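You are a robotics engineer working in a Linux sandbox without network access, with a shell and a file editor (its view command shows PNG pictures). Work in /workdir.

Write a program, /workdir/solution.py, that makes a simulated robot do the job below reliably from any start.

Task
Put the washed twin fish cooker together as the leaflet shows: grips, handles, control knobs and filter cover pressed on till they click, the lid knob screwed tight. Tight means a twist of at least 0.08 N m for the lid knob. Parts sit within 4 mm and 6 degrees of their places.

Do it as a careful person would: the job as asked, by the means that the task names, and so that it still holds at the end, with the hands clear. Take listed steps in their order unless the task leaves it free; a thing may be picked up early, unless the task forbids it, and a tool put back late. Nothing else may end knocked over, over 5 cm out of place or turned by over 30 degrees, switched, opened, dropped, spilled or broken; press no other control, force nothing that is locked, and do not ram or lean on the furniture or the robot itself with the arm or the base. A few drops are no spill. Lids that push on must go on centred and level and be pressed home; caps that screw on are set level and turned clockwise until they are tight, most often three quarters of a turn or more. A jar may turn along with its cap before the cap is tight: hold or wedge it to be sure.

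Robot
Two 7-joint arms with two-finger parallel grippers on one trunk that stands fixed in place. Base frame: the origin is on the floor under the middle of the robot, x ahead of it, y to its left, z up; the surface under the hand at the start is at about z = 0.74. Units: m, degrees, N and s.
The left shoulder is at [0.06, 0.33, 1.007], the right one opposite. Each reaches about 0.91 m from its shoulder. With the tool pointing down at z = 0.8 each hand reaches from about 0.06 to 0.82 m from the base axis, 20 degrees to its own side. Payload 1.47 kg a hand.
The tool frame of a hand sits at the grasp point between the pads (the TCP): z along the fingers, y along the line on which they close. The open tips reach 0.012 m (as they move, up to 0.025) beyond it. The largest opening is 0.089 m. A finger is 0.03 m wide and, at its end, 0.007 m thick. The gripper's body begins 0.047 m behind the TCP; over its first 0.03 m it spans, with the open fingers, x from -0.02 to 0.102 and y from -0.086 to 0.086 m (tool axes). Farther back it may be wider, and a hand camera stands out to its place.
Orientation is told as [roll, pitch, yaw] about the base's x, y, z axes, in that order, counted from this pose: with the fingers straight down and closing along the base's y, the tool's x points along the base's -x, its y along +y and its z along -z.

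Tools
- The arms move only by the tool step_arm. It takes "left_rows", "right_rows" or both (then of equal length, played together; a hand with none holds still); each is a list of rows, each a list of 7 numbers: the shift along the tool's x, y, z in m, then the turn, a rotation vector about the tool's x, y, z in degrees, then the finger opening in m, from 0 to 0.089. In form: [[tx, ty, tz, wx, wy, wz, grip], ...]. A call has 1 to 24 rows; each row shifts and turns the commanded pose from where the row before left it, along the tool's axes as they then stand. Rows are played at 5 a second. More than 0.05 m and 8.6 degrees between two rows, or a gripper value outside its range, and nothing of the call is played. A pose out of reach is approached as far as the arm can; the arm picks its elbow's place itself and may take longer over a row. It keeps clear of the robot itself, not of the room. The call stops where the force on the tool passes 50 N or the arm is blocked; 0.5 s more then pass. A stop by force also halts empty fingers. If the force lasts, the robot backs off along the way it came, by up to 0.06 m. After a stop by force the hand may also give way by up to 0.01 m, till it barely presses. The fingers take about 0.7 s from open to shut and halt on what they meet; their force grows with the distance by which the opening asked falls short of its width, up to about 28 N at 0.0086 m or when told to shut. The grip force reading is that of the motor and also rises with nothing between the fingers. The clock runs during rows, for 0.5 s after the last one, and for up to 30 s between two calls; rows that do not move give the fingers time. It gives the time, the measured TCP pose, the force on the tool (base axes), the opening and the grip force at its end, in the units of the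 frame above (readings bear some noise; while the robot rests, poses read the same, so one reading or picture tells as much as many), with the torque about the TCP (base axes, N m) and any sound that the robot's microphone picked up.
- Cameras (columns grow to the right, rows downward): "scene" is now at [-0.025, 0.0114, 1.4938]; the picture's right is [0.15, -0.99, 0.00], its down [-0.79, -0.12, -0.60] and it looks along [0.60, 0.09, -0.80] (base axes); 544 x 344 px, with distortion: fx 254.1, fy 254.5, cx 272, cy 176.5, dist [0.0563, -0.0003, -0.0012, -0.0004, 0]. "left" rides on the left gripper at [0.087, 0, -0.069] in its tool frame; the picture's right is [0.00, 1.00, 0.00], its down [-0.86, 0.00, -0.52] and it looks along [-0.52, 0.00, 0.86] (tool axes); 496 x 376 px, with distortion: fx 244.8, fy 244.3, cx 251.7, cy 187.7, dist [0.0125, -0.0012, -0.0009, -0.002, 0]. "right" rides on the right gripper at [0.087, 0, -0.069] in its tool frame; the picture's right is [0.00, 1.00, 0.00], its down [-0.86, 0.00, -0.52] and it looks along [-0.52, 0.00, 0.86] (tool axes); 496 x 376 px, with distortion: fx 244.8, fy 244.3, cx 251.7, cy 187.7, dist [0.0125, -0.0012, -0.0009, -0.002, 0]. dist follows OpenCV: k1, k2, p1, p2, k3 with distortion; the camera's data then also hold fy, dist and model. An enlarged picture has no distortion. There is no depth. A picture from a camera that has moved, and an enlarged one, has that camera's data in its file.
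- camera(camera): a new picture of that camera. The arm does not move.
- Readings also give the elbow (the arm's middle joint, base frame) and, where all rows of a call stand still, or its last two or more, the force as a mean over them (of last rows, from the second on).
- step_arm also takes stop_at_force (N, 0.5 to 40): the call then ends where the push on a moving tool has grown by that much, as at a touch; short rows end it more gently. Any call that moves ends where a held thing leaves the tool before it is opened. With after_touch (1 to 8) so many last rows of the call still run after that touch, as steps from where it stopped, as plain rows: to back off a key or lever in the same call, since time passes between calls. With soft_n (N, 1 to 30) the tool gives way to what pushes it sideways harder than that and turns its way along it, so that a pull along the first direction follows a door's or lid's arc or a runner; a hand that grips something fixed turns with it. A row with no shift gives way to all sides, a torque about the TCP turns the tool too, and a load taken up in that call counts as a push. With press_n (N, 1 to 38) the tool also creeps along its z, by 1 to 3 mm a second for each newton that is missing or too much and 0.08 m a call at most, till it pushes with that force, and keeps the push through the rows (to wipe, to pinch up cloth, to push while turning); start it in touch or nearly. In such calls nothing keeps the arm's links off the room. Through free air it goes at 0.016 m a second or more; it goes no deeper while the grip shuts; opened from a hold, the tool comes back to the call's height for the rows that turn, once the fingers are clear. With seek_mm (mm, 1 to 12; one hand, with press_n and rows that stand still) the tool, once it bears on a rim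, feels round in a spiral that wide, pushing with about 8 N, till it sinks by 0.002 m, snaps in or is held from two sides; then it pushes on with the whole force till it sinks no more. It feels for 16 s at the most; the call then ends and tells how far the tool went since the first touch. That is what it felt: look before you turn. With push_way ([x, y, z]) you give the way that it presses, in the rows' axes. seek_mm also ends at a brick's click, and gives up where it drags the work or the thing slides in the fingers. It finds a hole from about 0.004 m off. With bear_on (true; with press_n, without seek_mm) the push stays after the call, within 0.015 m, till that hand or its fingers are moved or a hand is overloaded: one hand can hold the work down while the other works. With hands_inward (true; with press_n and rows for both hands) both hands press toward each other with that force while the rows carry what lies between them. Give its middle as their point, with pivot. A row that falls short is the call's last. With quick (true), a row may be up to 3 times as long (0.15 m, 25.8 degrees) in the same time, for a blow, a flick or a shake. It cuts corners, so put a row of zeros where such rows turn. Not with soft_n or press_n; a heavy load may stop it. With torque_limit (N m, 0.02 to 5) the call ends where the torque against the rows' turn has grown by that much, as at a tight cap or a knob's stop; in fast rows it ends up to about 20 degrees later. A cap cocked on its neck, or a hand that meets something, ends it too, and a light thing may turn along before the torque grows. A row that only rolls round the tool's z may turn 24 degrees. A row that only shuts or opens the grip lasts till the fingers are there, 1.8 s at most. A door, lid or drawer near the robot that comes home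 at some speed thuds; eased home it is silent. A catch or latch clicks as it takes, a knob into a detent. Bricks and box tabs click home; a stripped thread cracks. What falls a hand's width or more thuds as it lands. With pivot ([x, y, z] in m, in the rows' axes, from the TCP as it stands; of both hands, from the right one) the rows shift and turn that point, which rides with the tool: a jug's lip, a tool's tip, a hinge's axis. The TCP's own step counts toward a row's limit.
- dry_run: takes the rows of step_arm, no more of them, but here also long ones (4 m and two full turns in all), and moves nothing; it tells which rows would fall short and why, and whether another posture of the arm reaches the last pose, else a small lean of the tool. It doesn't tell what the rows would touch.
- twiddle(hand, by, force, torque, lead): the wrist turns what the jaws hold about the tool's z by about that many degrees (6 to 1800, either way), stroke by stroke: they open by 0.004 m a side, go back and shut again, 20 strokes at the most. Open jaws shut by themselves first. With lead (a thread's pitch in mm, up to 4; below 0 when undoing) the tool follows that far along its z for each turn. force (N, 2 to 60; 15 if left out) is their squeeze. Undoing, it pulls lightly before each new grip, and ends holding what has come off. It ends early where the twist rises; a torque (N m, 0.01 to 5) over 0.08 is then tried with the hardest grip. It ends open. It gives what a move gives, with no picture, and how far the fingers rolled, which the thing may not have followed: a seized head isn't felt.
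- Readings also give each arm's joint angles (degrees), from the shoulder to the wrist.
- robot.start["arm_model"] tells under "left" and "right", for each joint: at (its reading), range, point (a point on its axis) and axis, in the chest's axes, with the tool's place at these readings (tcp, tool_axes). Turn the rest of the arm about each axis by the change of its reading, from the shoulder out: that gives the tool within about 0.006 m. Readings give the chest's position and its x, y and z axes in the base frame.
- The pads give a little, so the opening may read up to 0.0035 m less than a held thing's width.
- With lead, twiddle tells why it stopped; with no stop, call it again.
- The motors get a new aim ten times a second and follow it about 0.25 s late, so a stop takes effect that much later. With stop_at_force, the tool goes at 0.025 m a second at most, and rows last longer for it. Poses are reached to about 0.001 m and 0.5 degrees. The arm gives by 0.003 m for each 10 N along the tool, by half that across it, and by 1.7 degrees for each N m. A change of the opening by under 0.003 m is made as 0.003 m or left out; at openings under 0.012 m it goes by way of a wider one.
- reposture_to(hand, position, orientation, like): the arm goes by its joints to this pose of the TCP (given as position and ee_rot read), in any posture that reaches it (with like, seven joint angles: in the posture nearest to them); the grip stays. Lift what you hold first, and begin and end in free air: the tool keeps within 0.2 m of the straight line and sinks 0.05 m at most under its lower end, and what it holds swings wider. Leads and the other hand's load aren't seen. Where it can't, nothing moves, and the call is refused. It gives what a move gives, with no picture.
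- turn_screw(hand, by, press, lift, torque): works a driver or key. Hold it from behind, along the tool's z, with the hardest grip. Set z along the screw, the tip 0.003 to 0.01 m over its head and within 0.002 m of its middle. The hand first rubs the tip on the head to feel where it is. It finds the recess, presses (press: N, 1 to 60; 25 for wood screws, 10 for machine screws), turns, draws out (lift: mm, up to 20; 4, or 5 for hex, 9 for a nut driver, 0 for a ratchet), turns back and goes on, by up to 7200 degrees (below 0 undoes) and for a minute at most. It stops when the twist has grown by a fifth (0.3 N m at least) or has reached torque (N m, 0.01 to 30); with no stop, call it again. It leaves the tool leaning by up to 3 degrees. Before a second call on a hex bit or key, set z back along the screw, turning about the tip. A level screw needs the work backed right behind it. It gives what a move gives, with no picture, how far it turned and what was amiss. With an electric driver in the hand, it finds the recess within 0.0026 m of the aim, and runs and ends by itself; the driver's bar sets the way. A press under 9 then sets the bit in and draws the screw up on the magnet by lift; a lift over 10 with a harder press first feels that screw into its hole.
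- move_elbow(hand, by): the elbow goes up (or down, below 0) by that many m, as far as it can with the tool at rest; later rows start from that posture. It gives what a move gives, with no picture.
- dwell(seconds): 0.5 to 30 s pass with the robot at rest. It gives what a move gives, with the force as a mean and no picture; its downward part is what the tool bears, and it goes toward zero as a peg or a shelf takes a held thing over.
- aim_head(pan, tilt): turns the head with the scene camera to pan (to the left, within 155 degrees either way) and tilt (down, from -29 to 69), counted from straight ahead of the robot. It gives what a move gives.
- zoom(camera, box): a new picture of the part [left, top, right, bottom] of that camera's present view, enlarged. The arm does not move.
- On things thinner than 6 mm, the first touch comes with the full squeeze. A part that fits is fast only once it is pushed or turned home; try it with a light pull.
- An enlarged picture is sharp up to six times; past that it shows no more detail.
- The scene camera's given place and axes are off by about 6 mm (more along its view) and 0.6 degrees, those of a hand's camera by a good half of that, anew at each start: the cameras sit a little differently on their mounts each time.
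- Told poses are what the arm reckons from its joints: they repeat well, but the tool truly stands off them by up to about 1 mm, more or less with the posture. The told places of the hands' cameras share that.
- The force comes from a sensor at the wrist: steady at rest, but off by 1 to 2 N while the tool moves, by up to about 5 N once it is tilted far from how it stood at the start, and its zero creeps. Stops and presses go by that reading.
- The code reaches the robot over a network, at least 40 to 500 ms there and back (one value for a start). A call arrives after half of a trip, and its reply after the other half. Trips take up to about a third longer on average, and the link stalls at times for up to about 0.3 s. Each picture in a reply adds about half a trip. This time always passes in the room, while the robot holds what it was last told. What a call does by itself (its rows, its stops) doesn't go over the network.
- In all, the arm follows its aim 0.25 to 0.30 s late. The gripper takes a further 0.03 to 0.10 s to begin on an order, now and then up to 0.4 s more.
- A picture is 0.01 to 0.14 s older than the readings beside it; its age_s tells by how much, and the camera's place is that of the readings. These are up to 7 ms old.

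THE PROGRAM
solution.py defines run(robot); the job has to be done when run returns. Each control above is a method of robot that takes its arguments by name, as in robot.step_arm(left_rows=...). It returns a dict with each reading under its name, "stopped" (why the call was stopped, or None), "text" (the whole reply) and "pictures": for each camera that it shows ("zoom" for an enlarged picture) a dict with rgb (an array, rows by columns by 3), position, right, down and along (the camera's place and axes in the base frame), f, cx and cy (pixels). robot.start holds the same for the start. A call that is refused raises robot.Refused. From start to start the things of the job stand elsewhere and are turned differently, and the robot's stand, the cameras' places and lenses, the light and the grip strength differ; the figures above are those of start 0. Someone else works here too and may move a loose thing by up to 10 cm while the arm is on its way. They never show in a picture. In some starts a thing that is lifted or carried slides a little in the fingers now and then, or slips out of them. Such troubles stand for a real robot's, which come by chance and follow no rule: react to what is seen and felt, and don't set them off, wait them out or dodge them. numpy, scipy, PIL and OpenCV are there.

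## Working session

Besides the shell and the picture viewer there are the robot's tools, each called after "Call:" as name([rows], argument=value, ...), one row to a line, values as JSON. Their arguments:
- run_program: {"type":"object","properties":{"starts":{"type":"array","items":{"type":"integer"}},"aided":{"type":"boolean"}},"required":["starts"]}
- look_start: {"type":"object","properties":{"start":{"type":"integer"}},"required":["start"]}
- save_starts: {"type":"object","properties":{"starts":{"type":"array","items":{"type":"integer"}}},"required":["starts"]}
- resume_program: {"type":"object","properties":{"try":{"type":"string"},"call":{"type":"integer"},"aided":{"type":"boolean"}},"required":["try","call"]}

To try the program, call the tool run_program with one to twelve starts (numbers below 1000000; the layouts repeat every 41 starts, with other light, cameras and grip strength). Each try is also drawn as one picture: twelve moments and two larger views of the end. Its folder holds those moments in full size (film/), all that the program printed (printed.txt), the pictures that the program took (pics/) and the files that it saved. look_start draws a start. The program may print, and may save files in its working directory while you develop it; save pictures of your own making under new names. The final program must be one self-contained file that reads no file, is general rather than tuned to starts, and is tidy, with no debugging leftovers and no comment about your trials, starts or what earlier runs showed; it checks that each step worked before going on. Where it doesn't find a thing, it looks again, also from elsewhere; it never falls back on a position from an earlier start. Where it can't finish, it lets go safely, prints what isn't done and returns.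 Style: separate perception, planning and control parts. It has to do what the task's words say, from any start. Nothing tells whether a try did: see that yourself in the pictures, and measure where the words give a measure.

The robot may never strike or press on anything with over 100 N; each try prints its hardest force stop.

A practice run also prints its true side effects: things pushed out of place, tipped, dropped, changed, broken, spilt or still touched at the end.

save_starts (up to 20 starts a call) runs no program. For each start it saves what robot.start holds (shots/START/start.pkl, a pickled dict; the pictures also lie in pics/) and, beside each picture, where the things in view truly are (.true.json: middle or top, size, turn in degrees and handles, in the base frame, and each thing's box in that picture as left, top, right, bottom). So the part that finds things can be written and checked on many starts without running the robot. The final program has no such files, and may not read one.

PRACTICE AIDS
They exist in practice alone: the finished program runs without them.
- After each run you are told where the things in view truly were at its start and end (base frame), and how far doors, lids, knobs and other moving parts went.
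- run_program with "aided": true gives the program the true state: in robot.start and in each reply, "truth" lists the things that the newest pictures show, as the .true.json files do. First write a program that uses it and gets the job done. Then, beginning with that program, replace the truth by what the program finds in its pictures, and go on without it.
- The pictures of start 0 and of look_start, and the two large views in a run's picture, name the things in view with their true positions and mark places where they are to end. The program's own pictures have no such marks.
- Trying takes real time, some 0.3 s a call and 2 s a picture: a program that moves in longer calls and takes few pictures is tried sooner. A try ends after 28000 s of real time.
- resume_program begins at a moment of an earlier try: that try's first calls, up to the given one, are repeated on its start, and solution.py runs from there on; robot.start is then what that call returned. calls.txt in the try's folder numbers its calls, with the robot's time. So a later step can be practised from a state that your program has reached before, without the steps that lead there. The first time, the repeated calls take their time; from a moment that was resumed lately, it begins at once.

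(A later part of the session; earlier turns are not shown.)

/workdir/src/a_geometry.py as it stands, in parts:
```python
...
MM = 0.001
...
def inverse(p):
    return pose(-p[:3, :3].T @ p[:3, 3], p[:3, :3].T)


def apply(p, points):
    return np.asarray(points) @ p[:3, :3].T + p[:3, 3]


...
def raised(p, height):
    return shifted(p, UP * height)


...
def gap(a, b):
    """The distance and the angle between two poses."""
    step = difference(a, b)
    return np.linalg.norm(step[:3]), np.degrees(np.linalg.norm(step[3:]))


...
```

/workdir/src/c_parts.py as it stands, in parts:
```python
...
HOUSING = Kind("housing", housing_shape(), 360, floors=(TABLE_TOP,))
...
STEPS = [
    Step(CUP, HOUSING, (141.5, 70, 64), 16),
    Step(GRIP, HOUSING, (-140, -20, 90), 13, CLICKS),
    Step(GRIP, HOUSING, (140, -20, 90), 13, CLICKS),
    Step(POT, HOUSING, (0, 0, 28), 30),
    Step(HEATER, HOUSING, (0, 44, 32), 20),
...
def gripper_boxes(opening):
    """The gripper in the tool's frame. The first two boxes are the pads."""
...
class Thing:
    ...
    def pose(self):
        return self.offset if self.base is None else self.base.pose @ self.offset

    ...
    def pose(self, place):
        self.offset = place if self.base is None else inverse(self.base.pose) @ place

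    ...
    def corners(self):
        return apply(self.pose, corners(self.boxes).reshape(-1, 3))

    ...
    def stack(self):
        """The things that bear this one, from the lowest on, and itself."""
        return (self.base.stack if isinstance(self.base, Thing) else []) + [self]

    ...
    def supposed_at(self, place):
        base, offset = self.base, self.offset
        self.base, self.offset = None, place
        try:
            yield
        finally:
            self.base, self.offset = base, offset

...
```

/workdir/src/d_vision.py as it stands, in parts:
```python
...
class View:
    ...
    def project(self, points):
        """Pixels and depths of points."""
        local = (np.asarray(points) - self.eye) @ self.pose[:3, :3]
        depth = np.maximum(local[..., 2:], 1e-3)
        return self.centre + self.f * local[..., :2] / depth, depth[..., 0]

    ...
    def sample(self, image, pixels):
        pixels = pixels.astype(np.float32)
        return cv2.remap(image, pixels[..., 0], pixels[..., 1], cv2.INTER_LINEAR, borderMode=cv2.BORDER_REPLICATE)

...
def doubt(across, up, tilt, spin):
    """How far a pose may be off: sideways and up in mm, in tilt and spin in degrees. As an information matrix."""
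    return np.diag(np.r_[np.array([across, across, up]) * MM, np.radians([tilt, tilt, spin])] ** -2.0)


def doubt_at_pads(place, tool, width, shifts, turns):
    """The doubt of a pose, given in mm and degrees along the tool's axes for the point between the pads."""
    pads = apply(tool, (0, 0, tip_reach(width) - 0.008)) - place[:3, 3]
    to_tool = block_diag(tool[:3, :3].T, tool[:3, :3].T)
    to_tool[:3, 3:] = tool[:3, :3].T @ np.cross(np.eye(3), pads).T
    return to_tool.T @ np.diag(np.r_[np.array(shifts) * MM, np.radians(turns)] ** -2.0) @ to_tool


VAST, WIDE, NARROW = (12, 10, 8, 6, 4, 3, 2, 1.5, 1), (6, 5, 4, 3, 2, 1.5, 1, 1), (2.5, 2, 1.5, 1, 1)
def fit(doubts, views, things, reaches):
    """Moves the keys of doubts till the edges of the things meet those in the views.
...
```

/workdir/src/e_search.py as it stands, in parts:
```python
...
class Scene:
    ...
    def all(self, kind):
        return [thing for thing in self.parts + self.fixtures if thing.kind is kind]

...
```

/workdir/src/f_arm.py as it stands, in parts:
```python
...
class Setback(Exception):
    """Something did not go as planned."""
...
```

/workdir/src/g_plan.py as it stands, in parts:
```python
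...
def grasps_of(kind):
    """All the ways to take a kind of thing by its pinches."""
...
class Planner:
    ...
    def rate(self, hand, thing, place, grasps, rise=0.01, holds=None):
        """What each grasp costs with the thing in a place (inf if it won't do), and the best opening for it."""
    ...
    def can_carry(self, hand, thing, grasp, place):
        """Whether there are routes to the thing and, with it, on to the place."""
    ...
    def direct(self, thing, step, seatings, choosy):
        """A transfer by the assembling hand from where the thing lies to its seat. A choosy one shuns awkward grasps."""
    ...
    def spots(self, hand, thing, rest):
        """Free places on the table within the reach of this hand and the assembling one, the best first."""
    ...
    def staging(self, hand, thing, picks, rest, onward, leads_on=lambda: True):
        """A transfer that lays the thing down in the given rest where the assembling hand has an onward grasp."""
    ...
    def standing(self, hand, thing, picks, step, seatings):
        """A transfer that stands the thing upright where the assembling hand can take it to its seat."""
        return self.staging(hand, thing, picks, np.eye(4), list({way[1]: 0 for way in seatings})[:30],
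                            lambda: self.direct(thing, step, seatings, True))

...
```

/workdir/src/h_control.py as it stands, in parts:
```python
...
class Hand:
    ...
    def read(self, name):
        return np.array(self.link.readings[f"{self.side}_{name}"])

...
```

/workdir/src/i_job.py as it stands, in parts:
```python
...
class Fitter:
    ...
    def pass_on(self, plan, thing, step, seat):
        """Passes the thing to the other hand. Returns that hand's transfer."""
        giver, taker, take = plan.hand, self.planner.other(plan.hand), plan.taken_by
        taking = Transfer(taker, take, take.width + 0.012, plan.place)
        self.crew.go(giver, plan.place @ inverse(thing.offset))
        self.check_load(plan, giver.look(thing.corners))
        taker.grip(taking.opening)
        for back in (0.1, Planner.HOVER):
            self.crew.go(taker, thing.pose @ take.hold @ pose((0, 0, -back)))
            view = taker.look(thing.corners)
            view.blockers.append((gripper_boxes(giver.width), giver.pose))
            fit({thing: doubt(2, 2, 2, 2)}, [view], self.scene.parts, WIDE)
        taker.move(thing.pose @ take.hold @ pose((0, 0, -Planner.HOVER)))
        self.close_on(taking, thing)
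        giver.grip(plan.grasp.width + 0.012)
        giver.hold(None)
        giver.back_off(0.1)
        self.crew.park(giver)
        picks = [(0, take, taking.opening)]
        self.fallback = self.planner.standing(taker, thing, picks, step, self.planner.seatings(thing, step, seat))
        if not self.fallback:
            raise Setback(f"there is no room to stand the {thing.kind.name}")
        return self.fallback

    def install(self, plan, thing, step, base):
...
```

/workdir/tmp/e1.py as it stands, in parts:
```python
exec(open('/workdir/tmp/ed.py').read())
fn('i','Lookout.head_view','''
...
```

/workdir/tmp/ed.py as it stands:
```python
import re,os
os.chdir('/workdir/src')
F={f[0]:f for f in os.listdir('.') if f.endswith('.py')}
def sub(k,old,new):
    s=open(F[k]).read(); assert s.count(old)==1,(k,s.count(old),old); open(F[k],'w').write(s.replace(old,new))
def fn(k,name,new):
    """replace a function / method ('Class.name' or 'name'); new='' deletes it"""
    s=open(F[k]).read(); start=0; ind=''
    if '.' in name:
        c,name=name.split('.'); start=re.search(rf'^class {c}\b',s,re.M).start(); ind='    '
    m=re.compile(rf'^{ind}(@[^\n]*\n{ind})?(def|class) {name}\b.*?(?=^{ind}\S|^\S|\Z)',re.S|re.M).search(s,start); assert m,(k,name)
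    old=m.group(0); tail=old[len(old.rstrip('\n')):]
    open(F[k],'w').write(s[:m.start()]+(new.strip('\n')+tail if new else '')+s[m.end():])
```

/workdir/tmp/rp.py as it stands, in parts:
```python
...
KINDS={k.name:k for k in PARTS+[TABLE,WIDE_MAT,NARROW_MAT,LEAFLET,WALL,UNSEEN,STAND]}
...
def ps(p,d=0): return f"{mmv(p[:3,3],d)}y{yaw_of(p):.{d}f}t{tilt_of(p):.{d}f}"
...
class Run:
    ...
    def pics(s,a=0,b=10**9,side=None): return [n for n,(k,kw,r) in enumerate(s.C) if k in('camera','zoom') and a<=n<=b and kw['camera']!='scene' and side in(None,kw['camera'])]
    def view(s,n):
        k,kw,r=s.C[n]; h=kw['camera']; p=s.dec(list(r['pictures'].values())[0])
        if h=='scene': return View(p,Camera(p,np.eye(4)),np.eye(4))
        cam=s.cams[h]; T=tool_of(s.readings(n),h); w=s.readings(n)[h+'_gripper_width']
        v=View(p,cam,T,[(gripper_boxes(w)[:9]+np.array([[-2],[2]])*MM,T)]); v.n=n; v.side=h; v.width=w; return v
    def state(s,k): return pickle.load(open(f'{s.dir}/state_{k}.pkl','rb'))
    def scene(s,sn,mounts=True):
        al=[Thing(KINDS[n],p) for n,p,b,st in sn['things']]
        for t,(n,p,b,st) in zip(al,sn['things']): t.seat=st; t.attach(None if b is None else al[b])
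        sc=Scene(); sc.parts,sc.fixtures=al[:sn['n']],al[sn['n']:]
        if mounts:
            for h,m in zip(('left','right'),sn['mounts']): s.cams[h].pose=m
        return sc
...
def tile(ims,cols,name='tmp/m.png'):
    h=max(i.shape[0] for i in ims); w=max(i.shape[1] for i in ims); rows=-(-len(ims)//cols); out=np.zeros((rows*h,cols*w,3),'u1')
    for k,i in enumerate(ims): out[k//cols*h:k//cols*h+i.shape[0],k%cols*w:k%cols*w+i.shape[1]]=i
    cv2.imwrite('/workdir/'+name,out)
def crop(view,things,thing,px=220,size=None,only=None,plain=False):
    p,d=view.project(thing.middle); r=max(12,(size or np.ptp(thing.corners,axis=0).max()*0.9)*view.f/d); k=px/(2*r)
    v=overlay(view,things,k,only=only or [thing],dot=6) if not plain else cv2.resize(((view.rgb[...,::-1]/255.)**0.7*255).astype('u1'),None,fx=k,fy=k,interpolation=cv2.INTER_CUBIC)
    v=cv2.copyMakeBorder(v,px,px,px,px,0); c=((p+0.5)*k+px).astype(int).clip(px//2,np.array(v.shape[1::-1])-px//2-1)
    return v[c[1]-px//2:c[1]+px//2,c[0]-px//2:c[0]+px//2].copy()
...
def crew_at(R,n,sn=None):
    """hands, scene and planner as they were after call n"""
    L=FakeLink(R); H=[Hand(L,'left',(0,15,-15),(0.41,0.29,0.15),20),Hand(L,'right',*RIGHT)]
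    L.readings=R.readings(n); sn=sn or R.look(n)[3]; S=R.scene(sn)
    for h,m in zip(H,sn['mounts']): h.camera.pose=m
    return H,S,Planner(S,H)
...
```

```bash
cd /workdir; cat devhooks.py; cat build.py; sed -n 80,140p tmp/rp.py
```

```text
import sys,time,pickle,traceback; sys.path.insert(0,'/workdir')
import dev
KINDS={k.name:k for k in PARTS+[TABLE,WIDE_MAT,NARROW_MAT,LEAFLET,WALL,UNSEEN,STAND]}
TN={'housing':'fish cooker housing','pot':'enamel oil pot','heater':'heater unit','guard':'element guard','basket':'small fry basket','lid':'fish cooker lid','red knob':'red heat knob','white knob':'white timer knob','handle':'basket handle'}
class D: rec=None; crew=None; fitter=None; log=None; looks=None; truth=[]; t0=time.time()
def T(*a):
    D.log.write(f"{D.rec._n-1:4d} {D.crew.link.readings.get('clock',0) if D.crew else 0:5.0f} "+' '.join(str(x) for x in a)+'\n'); D.log.flush()
def mmv(v,d=1): return '('+' '.join(f'{x/MM:.{d}f}' for x in v)+')'
def ps(p): return f"{mmv(p[:3,3],0)}y{yaw_of(p):.0f}t{tilt_of(p):.0f}"
def dv(a,b,frame=None):
    d=difference(a,b); R=np.eye(3) if frame is None else frame[:3,:3].T
    return mmv(R@d[:3])+'['+' '.join(f'{x:.1f}' for x in np.degrees(R@d[3:]))+']'
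def terr(th):
    c=[t for t in D.truth if t['name']==TN.get(th.kind.name,th.kind.name)]
    if not c: return ''
    b=th.boxes; m=apply(th.pose,(b[:,0].min(0)+b[:,1].max(0))/2)
    t=min(c,key=lambda t:np.linalg.norm(m-t['centre']))
    return f"ERR{mmv(m-t['centre'],0)}y{wrapped(yaw_of(th.pose)-t['yaw'],max(th.kind.period,1)):.0f}t{tilt_of(th.pose):.0f}/{t['tilt']}"
def snap():
    c=D.crew; al=c.scene.parts+c.scene.fixtures
    return dict(things=[(t.kind.name,t.pose,al.index(t.base) if isinstance(t.base,Thing) else None,t.seat) for t in al],n=len(c.scene.parts),
        mounts=[h.camera.pose for h in (c.left,c.right)],told=D.told,open=[h.opening for h in (c.left,c.right)],mounted=[al.index(t) for t in D.fitter.mounted] if D.fitter else [],clicked=[al.index(t) for t in D.fitter.clicked_on] if D.fitter else [])
def keep(tag,views): pickle.dump((tag,D.rec._n-1,[(getattr(v,'n',0),getattr(v,'side','scene'),getattr(v,'width',0)) for v in views],snap()),D.looks); D.looks.flush()
def hook(cls,name):
    def deco(f):
        old=getattr(cls,name); setattr(cls,name,lambda self,*a,**k:f(old,self,*a,**k))
    return deco
@hook(Link,'picture')
def _(old,self,*a):
    p=old(self,*a); t=D.rec.last.get('truth') or []; D.truth=t.get('things',[]) if isinstance(t,dict) else t; return p
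@hook(Link,'call')
def _(old,self,tool,**k):
    if len(D.setbacks)>int(OPTS.get('cap',9)) or time.time()-D.t0>int(OPTS.get('secs',3000)): raise KeyError('dev cap')
    r=old(self,tool,**k)
    ex=[l[:150] for l in r['text'].split('\n') if not l.startswith(('left_','right_','chest','head','clock','stops so','left joints','right joints','hardest press'))]
    h=D.crew.right if 'right_rows' in k or k.get('hand')=='right' else D.crew.left
    o={a:b for a,b in k.items() if a in('press_n','seek_mm','by')}
    if ex or o: T('   >',tool,o or '',mmv(h.pose[:3,3]),'F',h.read('wrist_force').tolist(),'w',round(h.width/MM,1),ex)
    return r
@hook(Hand,'look')
def _(old,self,*a):
    v=old(self,*a); v.n=D.rec._n-1; v.side=self.side; v.width=self.width; return v
@hook(Scene,'measure')
def _(old,self,thing,views,*a):
    b=thing.pose; s=old(self,thing,views,*a); T('  measure',thing.kind.name,f'{s:.2f}',ps(thing.pose),dv(thing.pose,b),terr(thing)); keep('measure '+thing.kind.name,views); return s
@hook(Scene,'sight')
def _(old,self,kind,*a,**k):
    t=time.time(); r=old(self,kind,*a,**k); T('  sight',kind.name,f'{r[1]:.2f}',r[0] and ps(r[0].pose),f'{time.time()-t:.1f}s'); return r
@hook(Scene,'refind')
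def _(old,self,thing,views,radius,fallen=False):
    t=time.time()
    if fallen: keep(f'prehunt {radius} '+thing.kind.name,views)
    r=old(self,thing,views,radius,fallen)
    if fallen: T('  HUNT',radius,thing.kind.name,f'{r:.2f}',ps(thing.pose),terr(thing),f'{time.time()-t:.0f}s'); keep('hunt '+thing.kind.name,views)
    return r
@hook(Scene,'sits')
def _(old,self,t,*a):
    b=t.pose; r=old(self,t,*a); T('  sits',r,f'{D.share:.2f}',dv(t.pose,b)); return r
@hook(Router,'skimming')
def _(old,self,j,a,b):
    t=time.time(); r=old(self,j,a,b)
    if np.linalg.norm((a-b)[:2,3])>0.06: T('  skim',r and f"len {np.linalg.norm(np.diff(r[1].tools[:,:2,3],axis=0),axis=1).sum():.2f}/{np.linalg.norm((a-b)[:2,3]):.2f}",f'{time.time()-t:.1f}s')
    return r
_fb=fit_best
def fit_best(*a):
    D.share=_fb(*a); return D.share
@hook(Fitter,'shift')
def _(old,self,part,thing,*a):
    T(' SHIFT',part.kind.name,'by',thing.kind.name,dv(thing.pose,thing.due)); return old(self,part,thing,*a)
@hook(Scene,'survey_table')
def _(old,self,views):
    old(self,views); T(' table',f'{D.share:.2f}',ps(self.all(TABLE)[0].pose))
@hook(Scene,'gauge')
def _(old,self,t,views,*a):
    b=t.pose; s=old(self,t,views,*a); par=t.base if isinstance(t.base,Thing) else self.all(HOUSING)[0]
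    T('  near' if a else '  gauge',f"{t.kind.name} {D.share:.2f} {dv(t.pose,b)}{terr(t)}",*(['due',dv(t.pose,t.due,par.pose)] if t.seat is not None else [])); keep('gauge '+t.kind.name,views); return s
@hook(Scene,'gauge_load')
def _(old,self,hand,views):
    t=hand.load; b=t.pose; r=old(self,hand,views); T('  load',f'{r:.2f}',dv(t.pose,b,hand.pose),terr(t)); keep('load '+t.kind.name,views); return r
@hook(Planner,'transfer')
def _(old,self,thing,*a):
    t=time.time(); p=old(self,thing,*a); u=thing.pose@p.grasp.hold
    T(' plan',p.hand.side,'FINAL' if p.final else 'pass' if p.taken_by else 'stage','hold',ps(p.grasp.hold),'tilt',round(180-tilt_of(u)),f'open {p.opening/MM:.0f}/{p.grasp.width/MM:.0f}','to',ps(p.place),f'{time.time()-t:.1f}s'); return p
@hook(Fitter,'lower')
def _(old,self,hand,thing,step,base,*a):
    r=old(self,hand,thing,step,base,*a); T('  landed',r,dv(thing.pose,base.pose@thing.seat,base.pose)); return r
@hook(Hand,'hold')
def _(old,self,thing):
    old(self,thing)
    if thing: T('  gripped',f'{self.width/MM:.1f}',self.read('finger_force'),self.read('wrist_force').tolist())
@hook(Lookout,'calibrate')
def _(old,self,views):
    old(self,views)
    for h,t in zip(self.crew.planner.hands,D.told): T(' mount',h.side,dv(h.camera.pose,t))
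@hook(Fitter,'mount')
def _(old,self,step):
    k=len(self.mounted); D.fitter=self
    if k>=int(OPTS.get('upto',99)): raise KeyError('dev stop')
    T('STEP',k,step.part.name,f'real {time.time()-D.t0:.0f}s'); pickle.dump(snap(),open(f'state_{k}.pkl','wb')); old(self,step)
def _init(self,*a):
    Exception.__init__(self,*a); T('SETBACK',str(a[0])[:200]); D.setbacks.append(f'{len(D.fitter.mounted) if D.fitter else -1}:{str(a[0])[:50]}')
Setback.__init__=_init
@hook(Crew,'__init__')
def _(old,self,robot):
    if 'resume' in OPTS:
        now=robot.start; robot.start=dev.calls(OPTS.get('origin',OPTS['resume']))[0][2]
    old(self,robot); D.crew=self; D.told=[h.camera.pose for h in (self.left,self.right)]
    if 'resume' in OPTS:
        s=pickle.load(open(dev.folder(OPTS['resume'])+f"/state_{OPTS['step']}.pkl",'rb')); D.state=s
        self.link.readings=now if 'left_position' in now else robot.dwell(seconds=0.5)
        al=[Thing(KINDS[n],p) for n,p,b,st in s['things']]
        for t,(n,p,b,st) in zip(al,s['things']): t.seat=st; t.attach(None if b is None else al[b])
        self.scene.parts,self.scene.fixtures=al[:s['n']],al[s['n']:]; D.mounted=[al[i] for i in s['mounted']]; D.clicked=[al[i] for i in s['clicked']]
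        for h,m,o in zip((self.left,self.right),s['mounts'],s['open']): h.camera.pose=m; h.opening=o
if 'resume' in OPTS:
    Lookout.survey=lambda self:None
    @hook(Fitter,'__init__')
    def _(old,self,*a): old(self,*a); self.mounted=D.mounted; self.clicked_on=D.clicked
    @hook(Fitter,'mount')
    def _(old,self,step):
        if [s is step for s in STEPS].index(True)>=int(OPTS['step']): old(self,step)
def exp_flip(robot):
    crew=Crew(robot); lookout=Lookout(crew); F=Fitter(crew,lookout); D.fitter=F; lookout.survey(); S=crew.scene; P=crew.planner
    pickle.dump(snap(),open('state_0.pkl','wb'))
    n=int(os.getcwd().split('start')[-1]) if 'start' in os.getcwd() else int(abs(robot.start['left_position'][0])*1e4)
    groups=[(RED_KNOB,GRIP,COVER),(WHITE_KNOB,HANDLE,CUP),(COVER,HANDLE,GRIP)]
    def seat_of(step): return (S.all(HOUSING)[0].pose if step.base is HOUSING else seat_of([s for s in STEPS if s.part is step.base][0]))@pose(np.array(step.seat)*MM)
    def flip(t): t.pose=t.pose@about(t.hull.mean(1)[0],turn((0,1,0),180))
    for kind in groups[n%3]:
        t=min(S.all(kind),key=lambda t:np.linalg.norm(t.middle-crew.left.arm.shoulder)); step=[s for s in STEPS if s.part is kind][0]; seat=seat_of(step)
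        T('STEP',0,kind.name)
        try:
            lookout.look_round(t,.03); 
            if t.pose[2,2]<0: flip(t)
            for really_up in (True,False):
                flip(t)
                def check(hand,thing):
                    if really_up: flip(thing)
                    V=[hand.look(),hand.look(thing.corners)]; S.refind(thing,V,.12) if really_up else S.measure(thing,V)
                    if really_up: flip(thing)
                lookout.check_on=check
                for _ in range(4):
                    plan=P.transfer(t,step,seat,True)
                    if not F.take(plan,t): continue
                    passed=plan.taken_by
                    if passed: plan=F.pass_on(plan,t,step,seat)
                    F.put_down(plan,t)
                    if passed: break
                T('FLIPPED',kind.name,really_up); b=t.pose; lookout.look_round(t,.03)
                if t.pose[2,2]<0: flip(t)
        except Setback:
            F.recover()
    for h in P.hands: crew.park(h)
import os
_run=globals()['exp_'+OPTS['exp']] if 'exp' in OPTS else run
def run(robot):
    D.rec=dev.Recorder(robot); D.log=open('trace.txt','w'); D.looks=open('looks.pkl','wb'); D.setbacks=[]; D.t0=time.time(); D.crew=D.fitter=None
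    try: _run(D.rec)
    except Exception: T(traceback.format_exc()); print(traceback.format_exc()[-100:])
    T('END',f'real {time.time()-D.t0:.0f}s'); print(f'real {time.time()-D.t0:.0f}s',D.setbacks[:8])
    pickle.dump(snap(),open('state_end.pkl','wb'))
"""python3 build.py [dev [key=value ...] | final]"""
import sys, dev
src=dev.source()
if len(sys.argv)>1 and sys.argv[1]=='dev':
    opts=dict(a.split('=') for a in sys.argv[2:])
    src+=f"\n\nOPTS={opts!r}\n"+open('/workdir/devhooks.py').read()
open('/workdir/solution.py','w').write(src)
compile(src,'solution.py','exec'); print(len(src.split('\n')),'lines')
class FakeLink:
    def __init__(s,R): s.readings={**R.C[0][2],'pictures':R.first}
def crew_at(R,n,sn=None):
    """hands, scene and planner as they were after call n"""
    L=FakeLink(R); H=[Hand(L,'left',(0,15,-15),(0.41,0.29,0.15),20),Hand(L,'right',*RIGHT)]
    L.readings=R.readings(n); sn=sn or R.look(n)[3]; S=R.scene(sn)
    for h,m in zip(H,sn['mounts']): h.camera.pose=m
    return H,S,Planner(S,H)
RIGHT=((30,44,17),(0.44,0.09,0.55),90)
```

```bash
cd /workdir/tmp; cat tr.py | head -30; for s in 87 90 91; do grep -n "plan\|SETBACK\|STEP\|FLIPPED\|gripped" ../runs/033_start$s/trace.txt | cut -c1-170 | head -12; echo; done
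```

```text
"""tr.py RUN a b [pattern]: compact trace"""
import sys,re; sys.path.insert(0,'/workdir'); import dev
a,b=int(sys.argv[2]),int(sys.argv[3]); pat=sys.argv[4] if len(sys.argv)>4 else ''
for l in open(dev.folder(sys.argv[1])+'/trace.txt'):
    m=re.match(r'\s*(\d+)\s+(\d+) (.*)',l)
    if not m:
        if b>5000: print(l.rstrip()[:160])
        continue
    n=int(m[1]); t=re.sub(r"'hardest press[^']*',? ?",'',m[3])
    if t.endswith('[]') and 'press' not in t and 'twiddle' not in t: continue
    if not a<=n<=b or not re.search(pat,t) or (not pat and ('sight' in t or "'press_n': 1}" in t and 'heard' not in t)): continue
    t=re.sub(r'stopped in row \d+ \(\w+ hand\): ','',t); t=re.sub(r'the force on the tool changed.*?("|$)','TOUCH',t).replace('the left tool went since the first touch','went').replace('step_arm','')
    t=re.sub(r'-0\.0\b','0',t); t=re.sub(r'(?<![\d.])0\.0\b','0',t); t=re.sub(r'-0(?![.\d])','0',t); t=re.sub(r'(?<!\d)0\.(\d)',r'.\1',t); t=re.sub(r' +',' ',t)
    print(n,t[:170])
64:  43    82 STEP 0 red knob
66:  58   118  plan left pass hold (0 -0 -19)y150t0 tilt 1 open 52/30 to (480 0 1077)y0t90 1.6s
70:  68   137   gripped 29.1 28.0 [-0.7, 0.9, -0.1]
73:  85   170   gripped 30.0 27.8 [-0.2, -1.1, -0.3]
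74:  90   179 SETBACK there is no room to stand the red knob
77:    if passed: plan=F.pass_on(plan,t,step,seat)

64:  45    99 STEP 0 red knob
66:  60   141  plan left pass hold (-0 -0 -19)y90t0 tilt 0 open 52/30 to (480 -0 1077)y-180t90 1.9s
69:  69   163   gripped 29.6 27.8 [-0.1, -0.3, 0.5]
72:  86   193   gripped 30.0 27.8 [1.7, -0.1, 1.2]
73:  91   203 SETBACK there is no room to stand the red knob
76:    if passed: plan=F.pass_on(plan,t,step,seat)

64:  44   110 STEP 0 white knob
66:  59   158  plan left pass hold (-0 -0 -19)y90t0 tilt 0 open 52/30 to (480 -0 1077)y-180t90 1.5s
70:  68   183   gripped 29.7 27.7 [-0.1, -0.1, 0.2]
73:  84   215   gripped 29.9 28.1 [3.5, -2.6, -1.3]
74:  90   228 SETBACK there is no room to stand the white knob
77:    if passed: plan=F.pass_on(plan,t,step,seat)
```

```bash
cd /workdir/tmp; cat > p3.py <<'E'
from rp import *
R=Run(sys.argv[1]); n=int(sys.argv[2]); name=sys.argv[3]
H,S,P=crew_at(R,n,R.state('end'))
t=S.all(KINDS[name])[0]; taker=H[1]
print(ps(t.pose), ps(taker.pose), taker.joints, taker.width)
hold=inverse(t.pose)@taker.pose; print('hold',ps(hold))
take=min(grasps_of(t.kind),key=lambda g:gap(g.hold,hold)[0]/MM+gap(g.hold,hold)[1]); print(ps(take.hold),take.width)
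taker.hold(t)
step=[s for s in STEPS if s.part is t.kind][0]
def seat_of(step): return (S.all(HOUSING)[0].pose if step.base is HOUSING else seat_of([s for s in STEPS if s.part is step.base][0]))@pose(np.array(step.seat)*MM)
seatings=P.seatings(t,step,seat_of(step)); print(len(seatings))
onward=list({way[1]: 0 for way in seatings})[:30]
sp=P.spots(taker,t,np.eye(4)); print(len(sp))
for place in sp[:500:25]:
    c=P.rate(taker,t,place,[take])[0][0]; o=P.rate(H[0],t,place,onward)[0].min()
    cc=np.isfinite(c) and bool(P.can_carry(taker,t,take,raised(place,0.02)))
    with t.supposed_at(place): d=bool(P.direct(t,step,seatings,True))
    print(ps(place),round(c,1),round(o,1),cc,d)
E
python p3.py 033_start87 90 'red knob'
```

```text
(484 -1 1078)y-5t92 (483 -36 1077)y175t88 [-89.8 -25.4  89.2 132.6 111.6 107.3  81.7] 0.03
hold (1 -0 35)y180t180
(0 0 36)y180t180 0.03
896
1160
(375 125 740)y60t0 0.9 inf True True
(325 125 740)y30t0 inf inf False True
(300 100 740)y0t0 0.9 inf True True
(275 100 740)y90t0 0.1 inf True True
(275 100 740)y0t0 0.9 inf True True
(325 175 740)y120t0 0.0 inf True True
(300 125 740)y180t0 0.0 inf True True
(350 175 740)y-60t0 0.0 inf True True
(250 150 740)y90t0 0.3 inf True True
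(250 150 740)y0t0 0.6 inf True True
(250 100 740)y-150t0 0.0 inf True True
(275 175 740)y180t0 0.0 inf True True
(300 200 740)y-90t0 0.0 inf True True
(350 200 740)y60t0 1.3 inf True True
(300 225 740)y90t0 0.5 inf True True
(325 225 740)y30t0 1.5 inf True True
(450 100 740)y-120t0 inf inf False True
(300 -150 748)y90t0 inf inf False False
(325 250 740)y30t0 1.4 inf True True
(300 -150 748)y120t0 inf inf False False
```

```bash
cd /workdir/tmp; python tr.py 033_start82 58 95; cat cl.py; python cl.py 033_start82 70 86
```

```text
59  HUNT .03 white knob .73 (327 796 748)y178t0 ERR(0 0 1)y0t0/0 5s
59  plan left pass hold (0 0 -19)y0t0 tilt 0 open 52/30 to (480 0 1077)y0t90 1.7s
65  measure white knob .62 (328 795 748)y179t0 (.9 -.3 0)[0 0 1.0] ERR(1 -1 1)y1t0/0
65  measure white knob .62 (328 795 748)y179t0 (.6 .3 -.1)[1.1 -2.4 -3.2] ERR(1 -1 1)y1t0/0
68  gripped 29.6 27.5 [-.3, .2, -.1]
68  skim len .83/.79 .2s
73  load .45 (0 0 0)[0 0 0] ERR(1 0 1)y180t90/90
84 SETBACK the fingers missed the white knob
84  skim None .6s
89  load .42 (1.4 -.1 -4.5)[-.4 .9 .2] ERR(1 -1 0)y-179t179/0
91  > (328.8 796.0 783.6) F [-.3, 0, .1] w 29.6 ["TOUCH]
93 STEP 0 handle
"""python cl.py RUN a b : calls"""
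from rp import *
R=Run(sys.argv[1])
for n in range(int(sys.argv[2]),int(sys.argv[3])+1):
    k,kw,r=R.C[n]
    if 'left_position' not in r or k in('camera','zoom'): print(n,k); continue
    h='right' if 'right_rows' in kw or kw.get('hand')=='right' else 'left'; rows=kw.get(h+'_rows',[])
    ex=[l[:90] for l in r['text'].split('\n') if not l.startswith(('left_','right_','chest','head','clock','stops so','left joints','right joints','hardest press'))]
    print(n,k[:4],h[0],len(rows),{a[:5]:b for a,b in kw.items() if a in('press_n','seek_mm','by','stop_at_force')} or '',f"g{rows[-1][6]*1000:.0f}" if rows else '',mmv(np.array(r[h+'_position'])),r[h+'_ee_rot'],r[h+'_wrist_force'],'w',round(r[h+'_gripper_width']*1000,1),r[h+'_finger_force'],*ex)
70 step l 23  g0 (380.6 352.5 808.6) [37.3, 19.4, 172.4] [-0.4, 0.5, -0.2] w 29.6 28.5
71 step l 23  g0 (480.0 17.6 1097.1) [90.0, 30.0, 179.7] [-0.3, -0.8, -0.4] w 29.6 27.9
72 step l 2  g0 (480.6 18.2 1076.8) [89.7, 30.0, 179.6] [-0.2, -0.8, 0.0] w 29.6 27.9
73 zoom
74 step r 1  g42 (499.9 -240.1 1557.4) [-140.1, 90.0, 51.5] [0.1, -0.2, 0.4] w 42.4 0.0
75 repo r 0   (557.1 -155.0 1161.1) [-42.2, -22.9, 122.8] [0.0, 0.0, 0.6] w 42.4 0.1
76 repo r 0   (479.7 -134.8 1076.2) [90.3, -29.7, -0.3] [0.4, -0.5, 0.5] w 42.4 0.0
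77 zoom
78 repo r 0   (477.5 -82.6 1075.2) [90.9, -29.8, -0.5] [0.1, -0.1, 0.2] w 42.4 0.0
79 zoom
80 step r 2  g42 (478.0 -85.4 1074.9) [91.4, -29.7, -1.6] [0.1, 0.1, 0.3] w 42.4 0.1
81 step r 8 {'stop_': 6} g42 (479.1 -39.6 1075.9) [90.8, -29.8, -1.2] [0.1, -0.1, 0.9] w 42.4 0.1
82 step r 2 {'stop_': 6} g42 (478.0 -39.8 1075.6) [91.4, -29.7, -1.5] [0.3, -0.4, 0.3] w 42.4 0.0
83 step r 1  g0 (478.3 -40.8 1075.2) [91.2, -29.7, -1.5] [0.1, -2.7, 0.5] w 0.0 22.1
84 step r 1  g42 (477.8 -40.1 1075.3) [91.3, -29.7, -1.3] [0.1, -0.3, 0.4] w 42.0 0.0
85 repo l 0   (552.7 371.7 1010.9) [42.2, 29.2, 167.2] [-0.7, 0.0, -0.1] w 29.6 27.9
86 repo l 0   (330.3 795.0 1020.1) [0.4, 0.8, 178.6] [-0.3, -0.1, 0.1] w 29.6 27.3
```

```bash
cd /workdir/tmp; cat > e9.py <<'E'
exec(open('/workdir/tmp/ed.py').read())
sub('i','''            fit({thing: doubt(2, 2, 2, 2)}, [view], self.scene.parts, WIDE)''','''            fit({thing: doubt_at_pads(thing.pose, thing.pose @ take.hold, take.width, (2, 2, 0.2), (1, 1, 2))},
                [view], self.scene.parts, WIDE)''')
sub('i','''        self.fallback = self.planner.standing(taker, thing, picks, step, self.planner.seatings(thing, step, seat))
        if not self.fallback:
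            raise Setback(f"there is no room to stand the {thing.kind.name}")
        return self.fallback
''','''        onward = (self.planner.standing(taker, thing, picks, step, self.planner.seatings(thing, step, seat))
                  or self.planner.staging(taker, thing, picks, np.eye(4), grasps_of(thing.kind)))
        if not onward:
            raise Setback(f"there is no room to stand the {thing.kind.name}")
        self.fallback = onward
        return onward
''')
sub('g','''        return self.staging(hand, thing, picks, np.eye(4), list({way[1]: 0 for way in seatings})[:30],
                            lambda: self.direct(thing, step, seatings, True))''','''        onward = [grasp for grasp in {way[1]: 0 for way in seatings}
                  if apply(grasp.hold, corners(gripper_boxes(grasp.width)))[..., 2].min() > 1.2 * MM]
        return self.staging(hand, thing, picks, np.eye(4), onward[:30], lambda: self.direct(thing, step, seatings, True))''')
E
python e9.py; cat > u1.py <<'E'
from rp import *
ims=[]
for run,name,rngs in (('033_start82','handle',[(93,110),(151,166)]),('033_start86','side grip',[(262,290),(323,334)]),('033_start86','filter cover',[(43,60),(103,112)]),('033_start82','drip cup',[(215,235),(277,292)])):
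    R=Run(run)
    for a,b in rngs:
        L=[l for l in R.looks if l[0].startswith('hunt') and a<=l[1]<=b+6 and name in l[0]]
        if not L: print('none',run,name,a,[l[:2] for l in R.looks if l[0].startswith('hunt')]); continue
        l=L[0]; S=R.scene(l[3]); V=[R.view(n) for n,_,_ in l[2]]
        Z=[v for v in V if not v.whole]
        t=min(S.all(KINDS[name]),key=lambda t:np.linalg.norm(Z[0].project(t.middle)[0]-Z[0].size/2))
        ims+=[crop(v,S.parts,t,250,size=max(0.03,np.ptp(t.corners,axis=0).max()*0.65),plain=True) for v in Z[:3]]
tile(ims,6)
E
python u1.py
```

```text
(no output)
```

View /workdir/tmp/m.png

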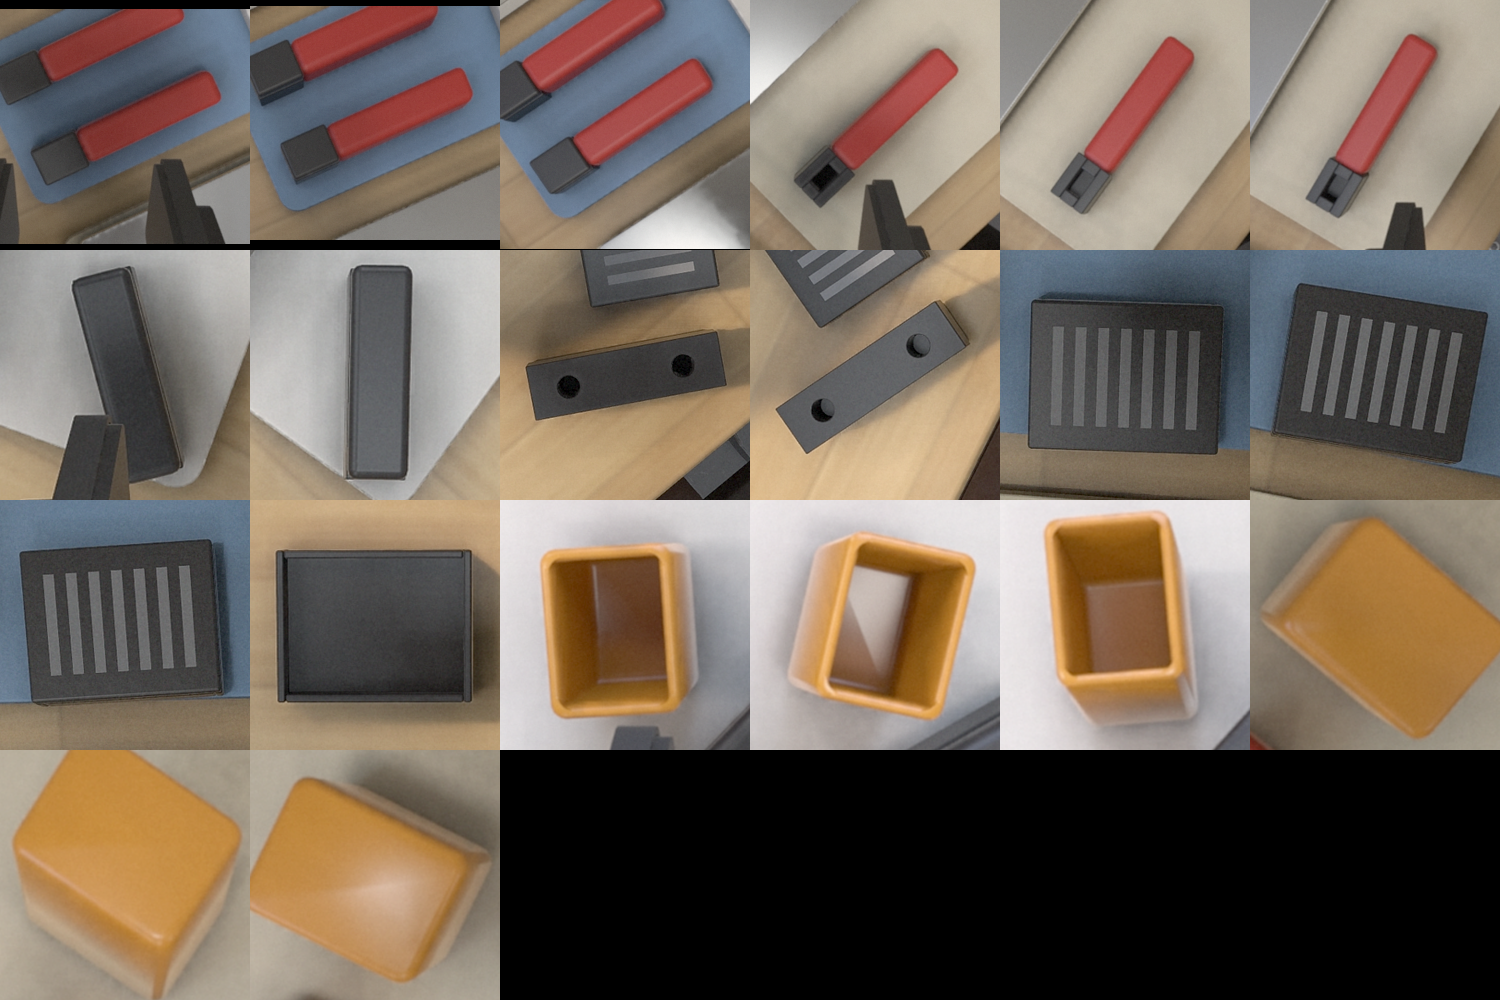

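```bash
cd /workdir/tmp; cat > u2.py <<'E'
from rp import *
ims=[]
def rect(v,place,half,px=300,z=0):
    g=np.stack(np.meshgrid(np.linspace(-half,half,px),np.linspace(half,-half,px)),-1)
    pts=apply(place,np.dstack([g,np.full((px,px),z)]).reshape(-1,3)*MM)
    im=v.sample(((v.rgb[...,::-1]/255.)**0.55*255).astype('u1'),v.project(pts)[0].reshape(px,px,2))
    for k in range(-half//5*5,half+1,5):
        p=int((k+half)/(2*half)*px); im[:6+6*(k==0),max(p-1,0):p+1]=(0,255,0); im[max(p-1,0):p+1,:6+6*(k==0)]=(0,255,0)
    return im
for run,ns in (('033_start82',(77,79)),('033_start87',(78,80)),('033_start90',(79,81))):
    R=Run(run); R.scene(R.state('end'))
    for n in R.pics(ns[0]-1,ns[1]+1,'right'):
        v=R.view(n); im=((v.rgb[...,::-1]/255.)**0.8*255).astype('u1'); ims.append(cv2.resize(im,(400,303))[:300,50:350])
ims=ims[:5]
for run,name,a,b,off,half,z in (('033_start82','handle',151,166,(0,45,0),20,17.7),('033_start86','side grip',323,334,(0,25,0),20,23.4)):
    R=Run(run); l=[l for l in R.looks if l[0].startswith('hunt') and a<=l[1]<=b+6 and name in l[0]][0]
    S=R.scene(l[3]); Z=[v for v in (R.view(n) for n,_,_ in l[2]) if not v.whole]
    t=min(S.all(KINDS[name]),key=lambda t:np.linalg.norm(Z[0].project(t.middle)[0]-Z[0].size/2)); print(ps(t.pose))
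    ims+=[rect(v,t.pose@pose(np.array(off)*MM),half,z=z) for v in Z[:3]]
tile(ims,5)
E
python u2.py
```

```text
(350 -24 748)y0t1
(251 152 745)y-30t4
```

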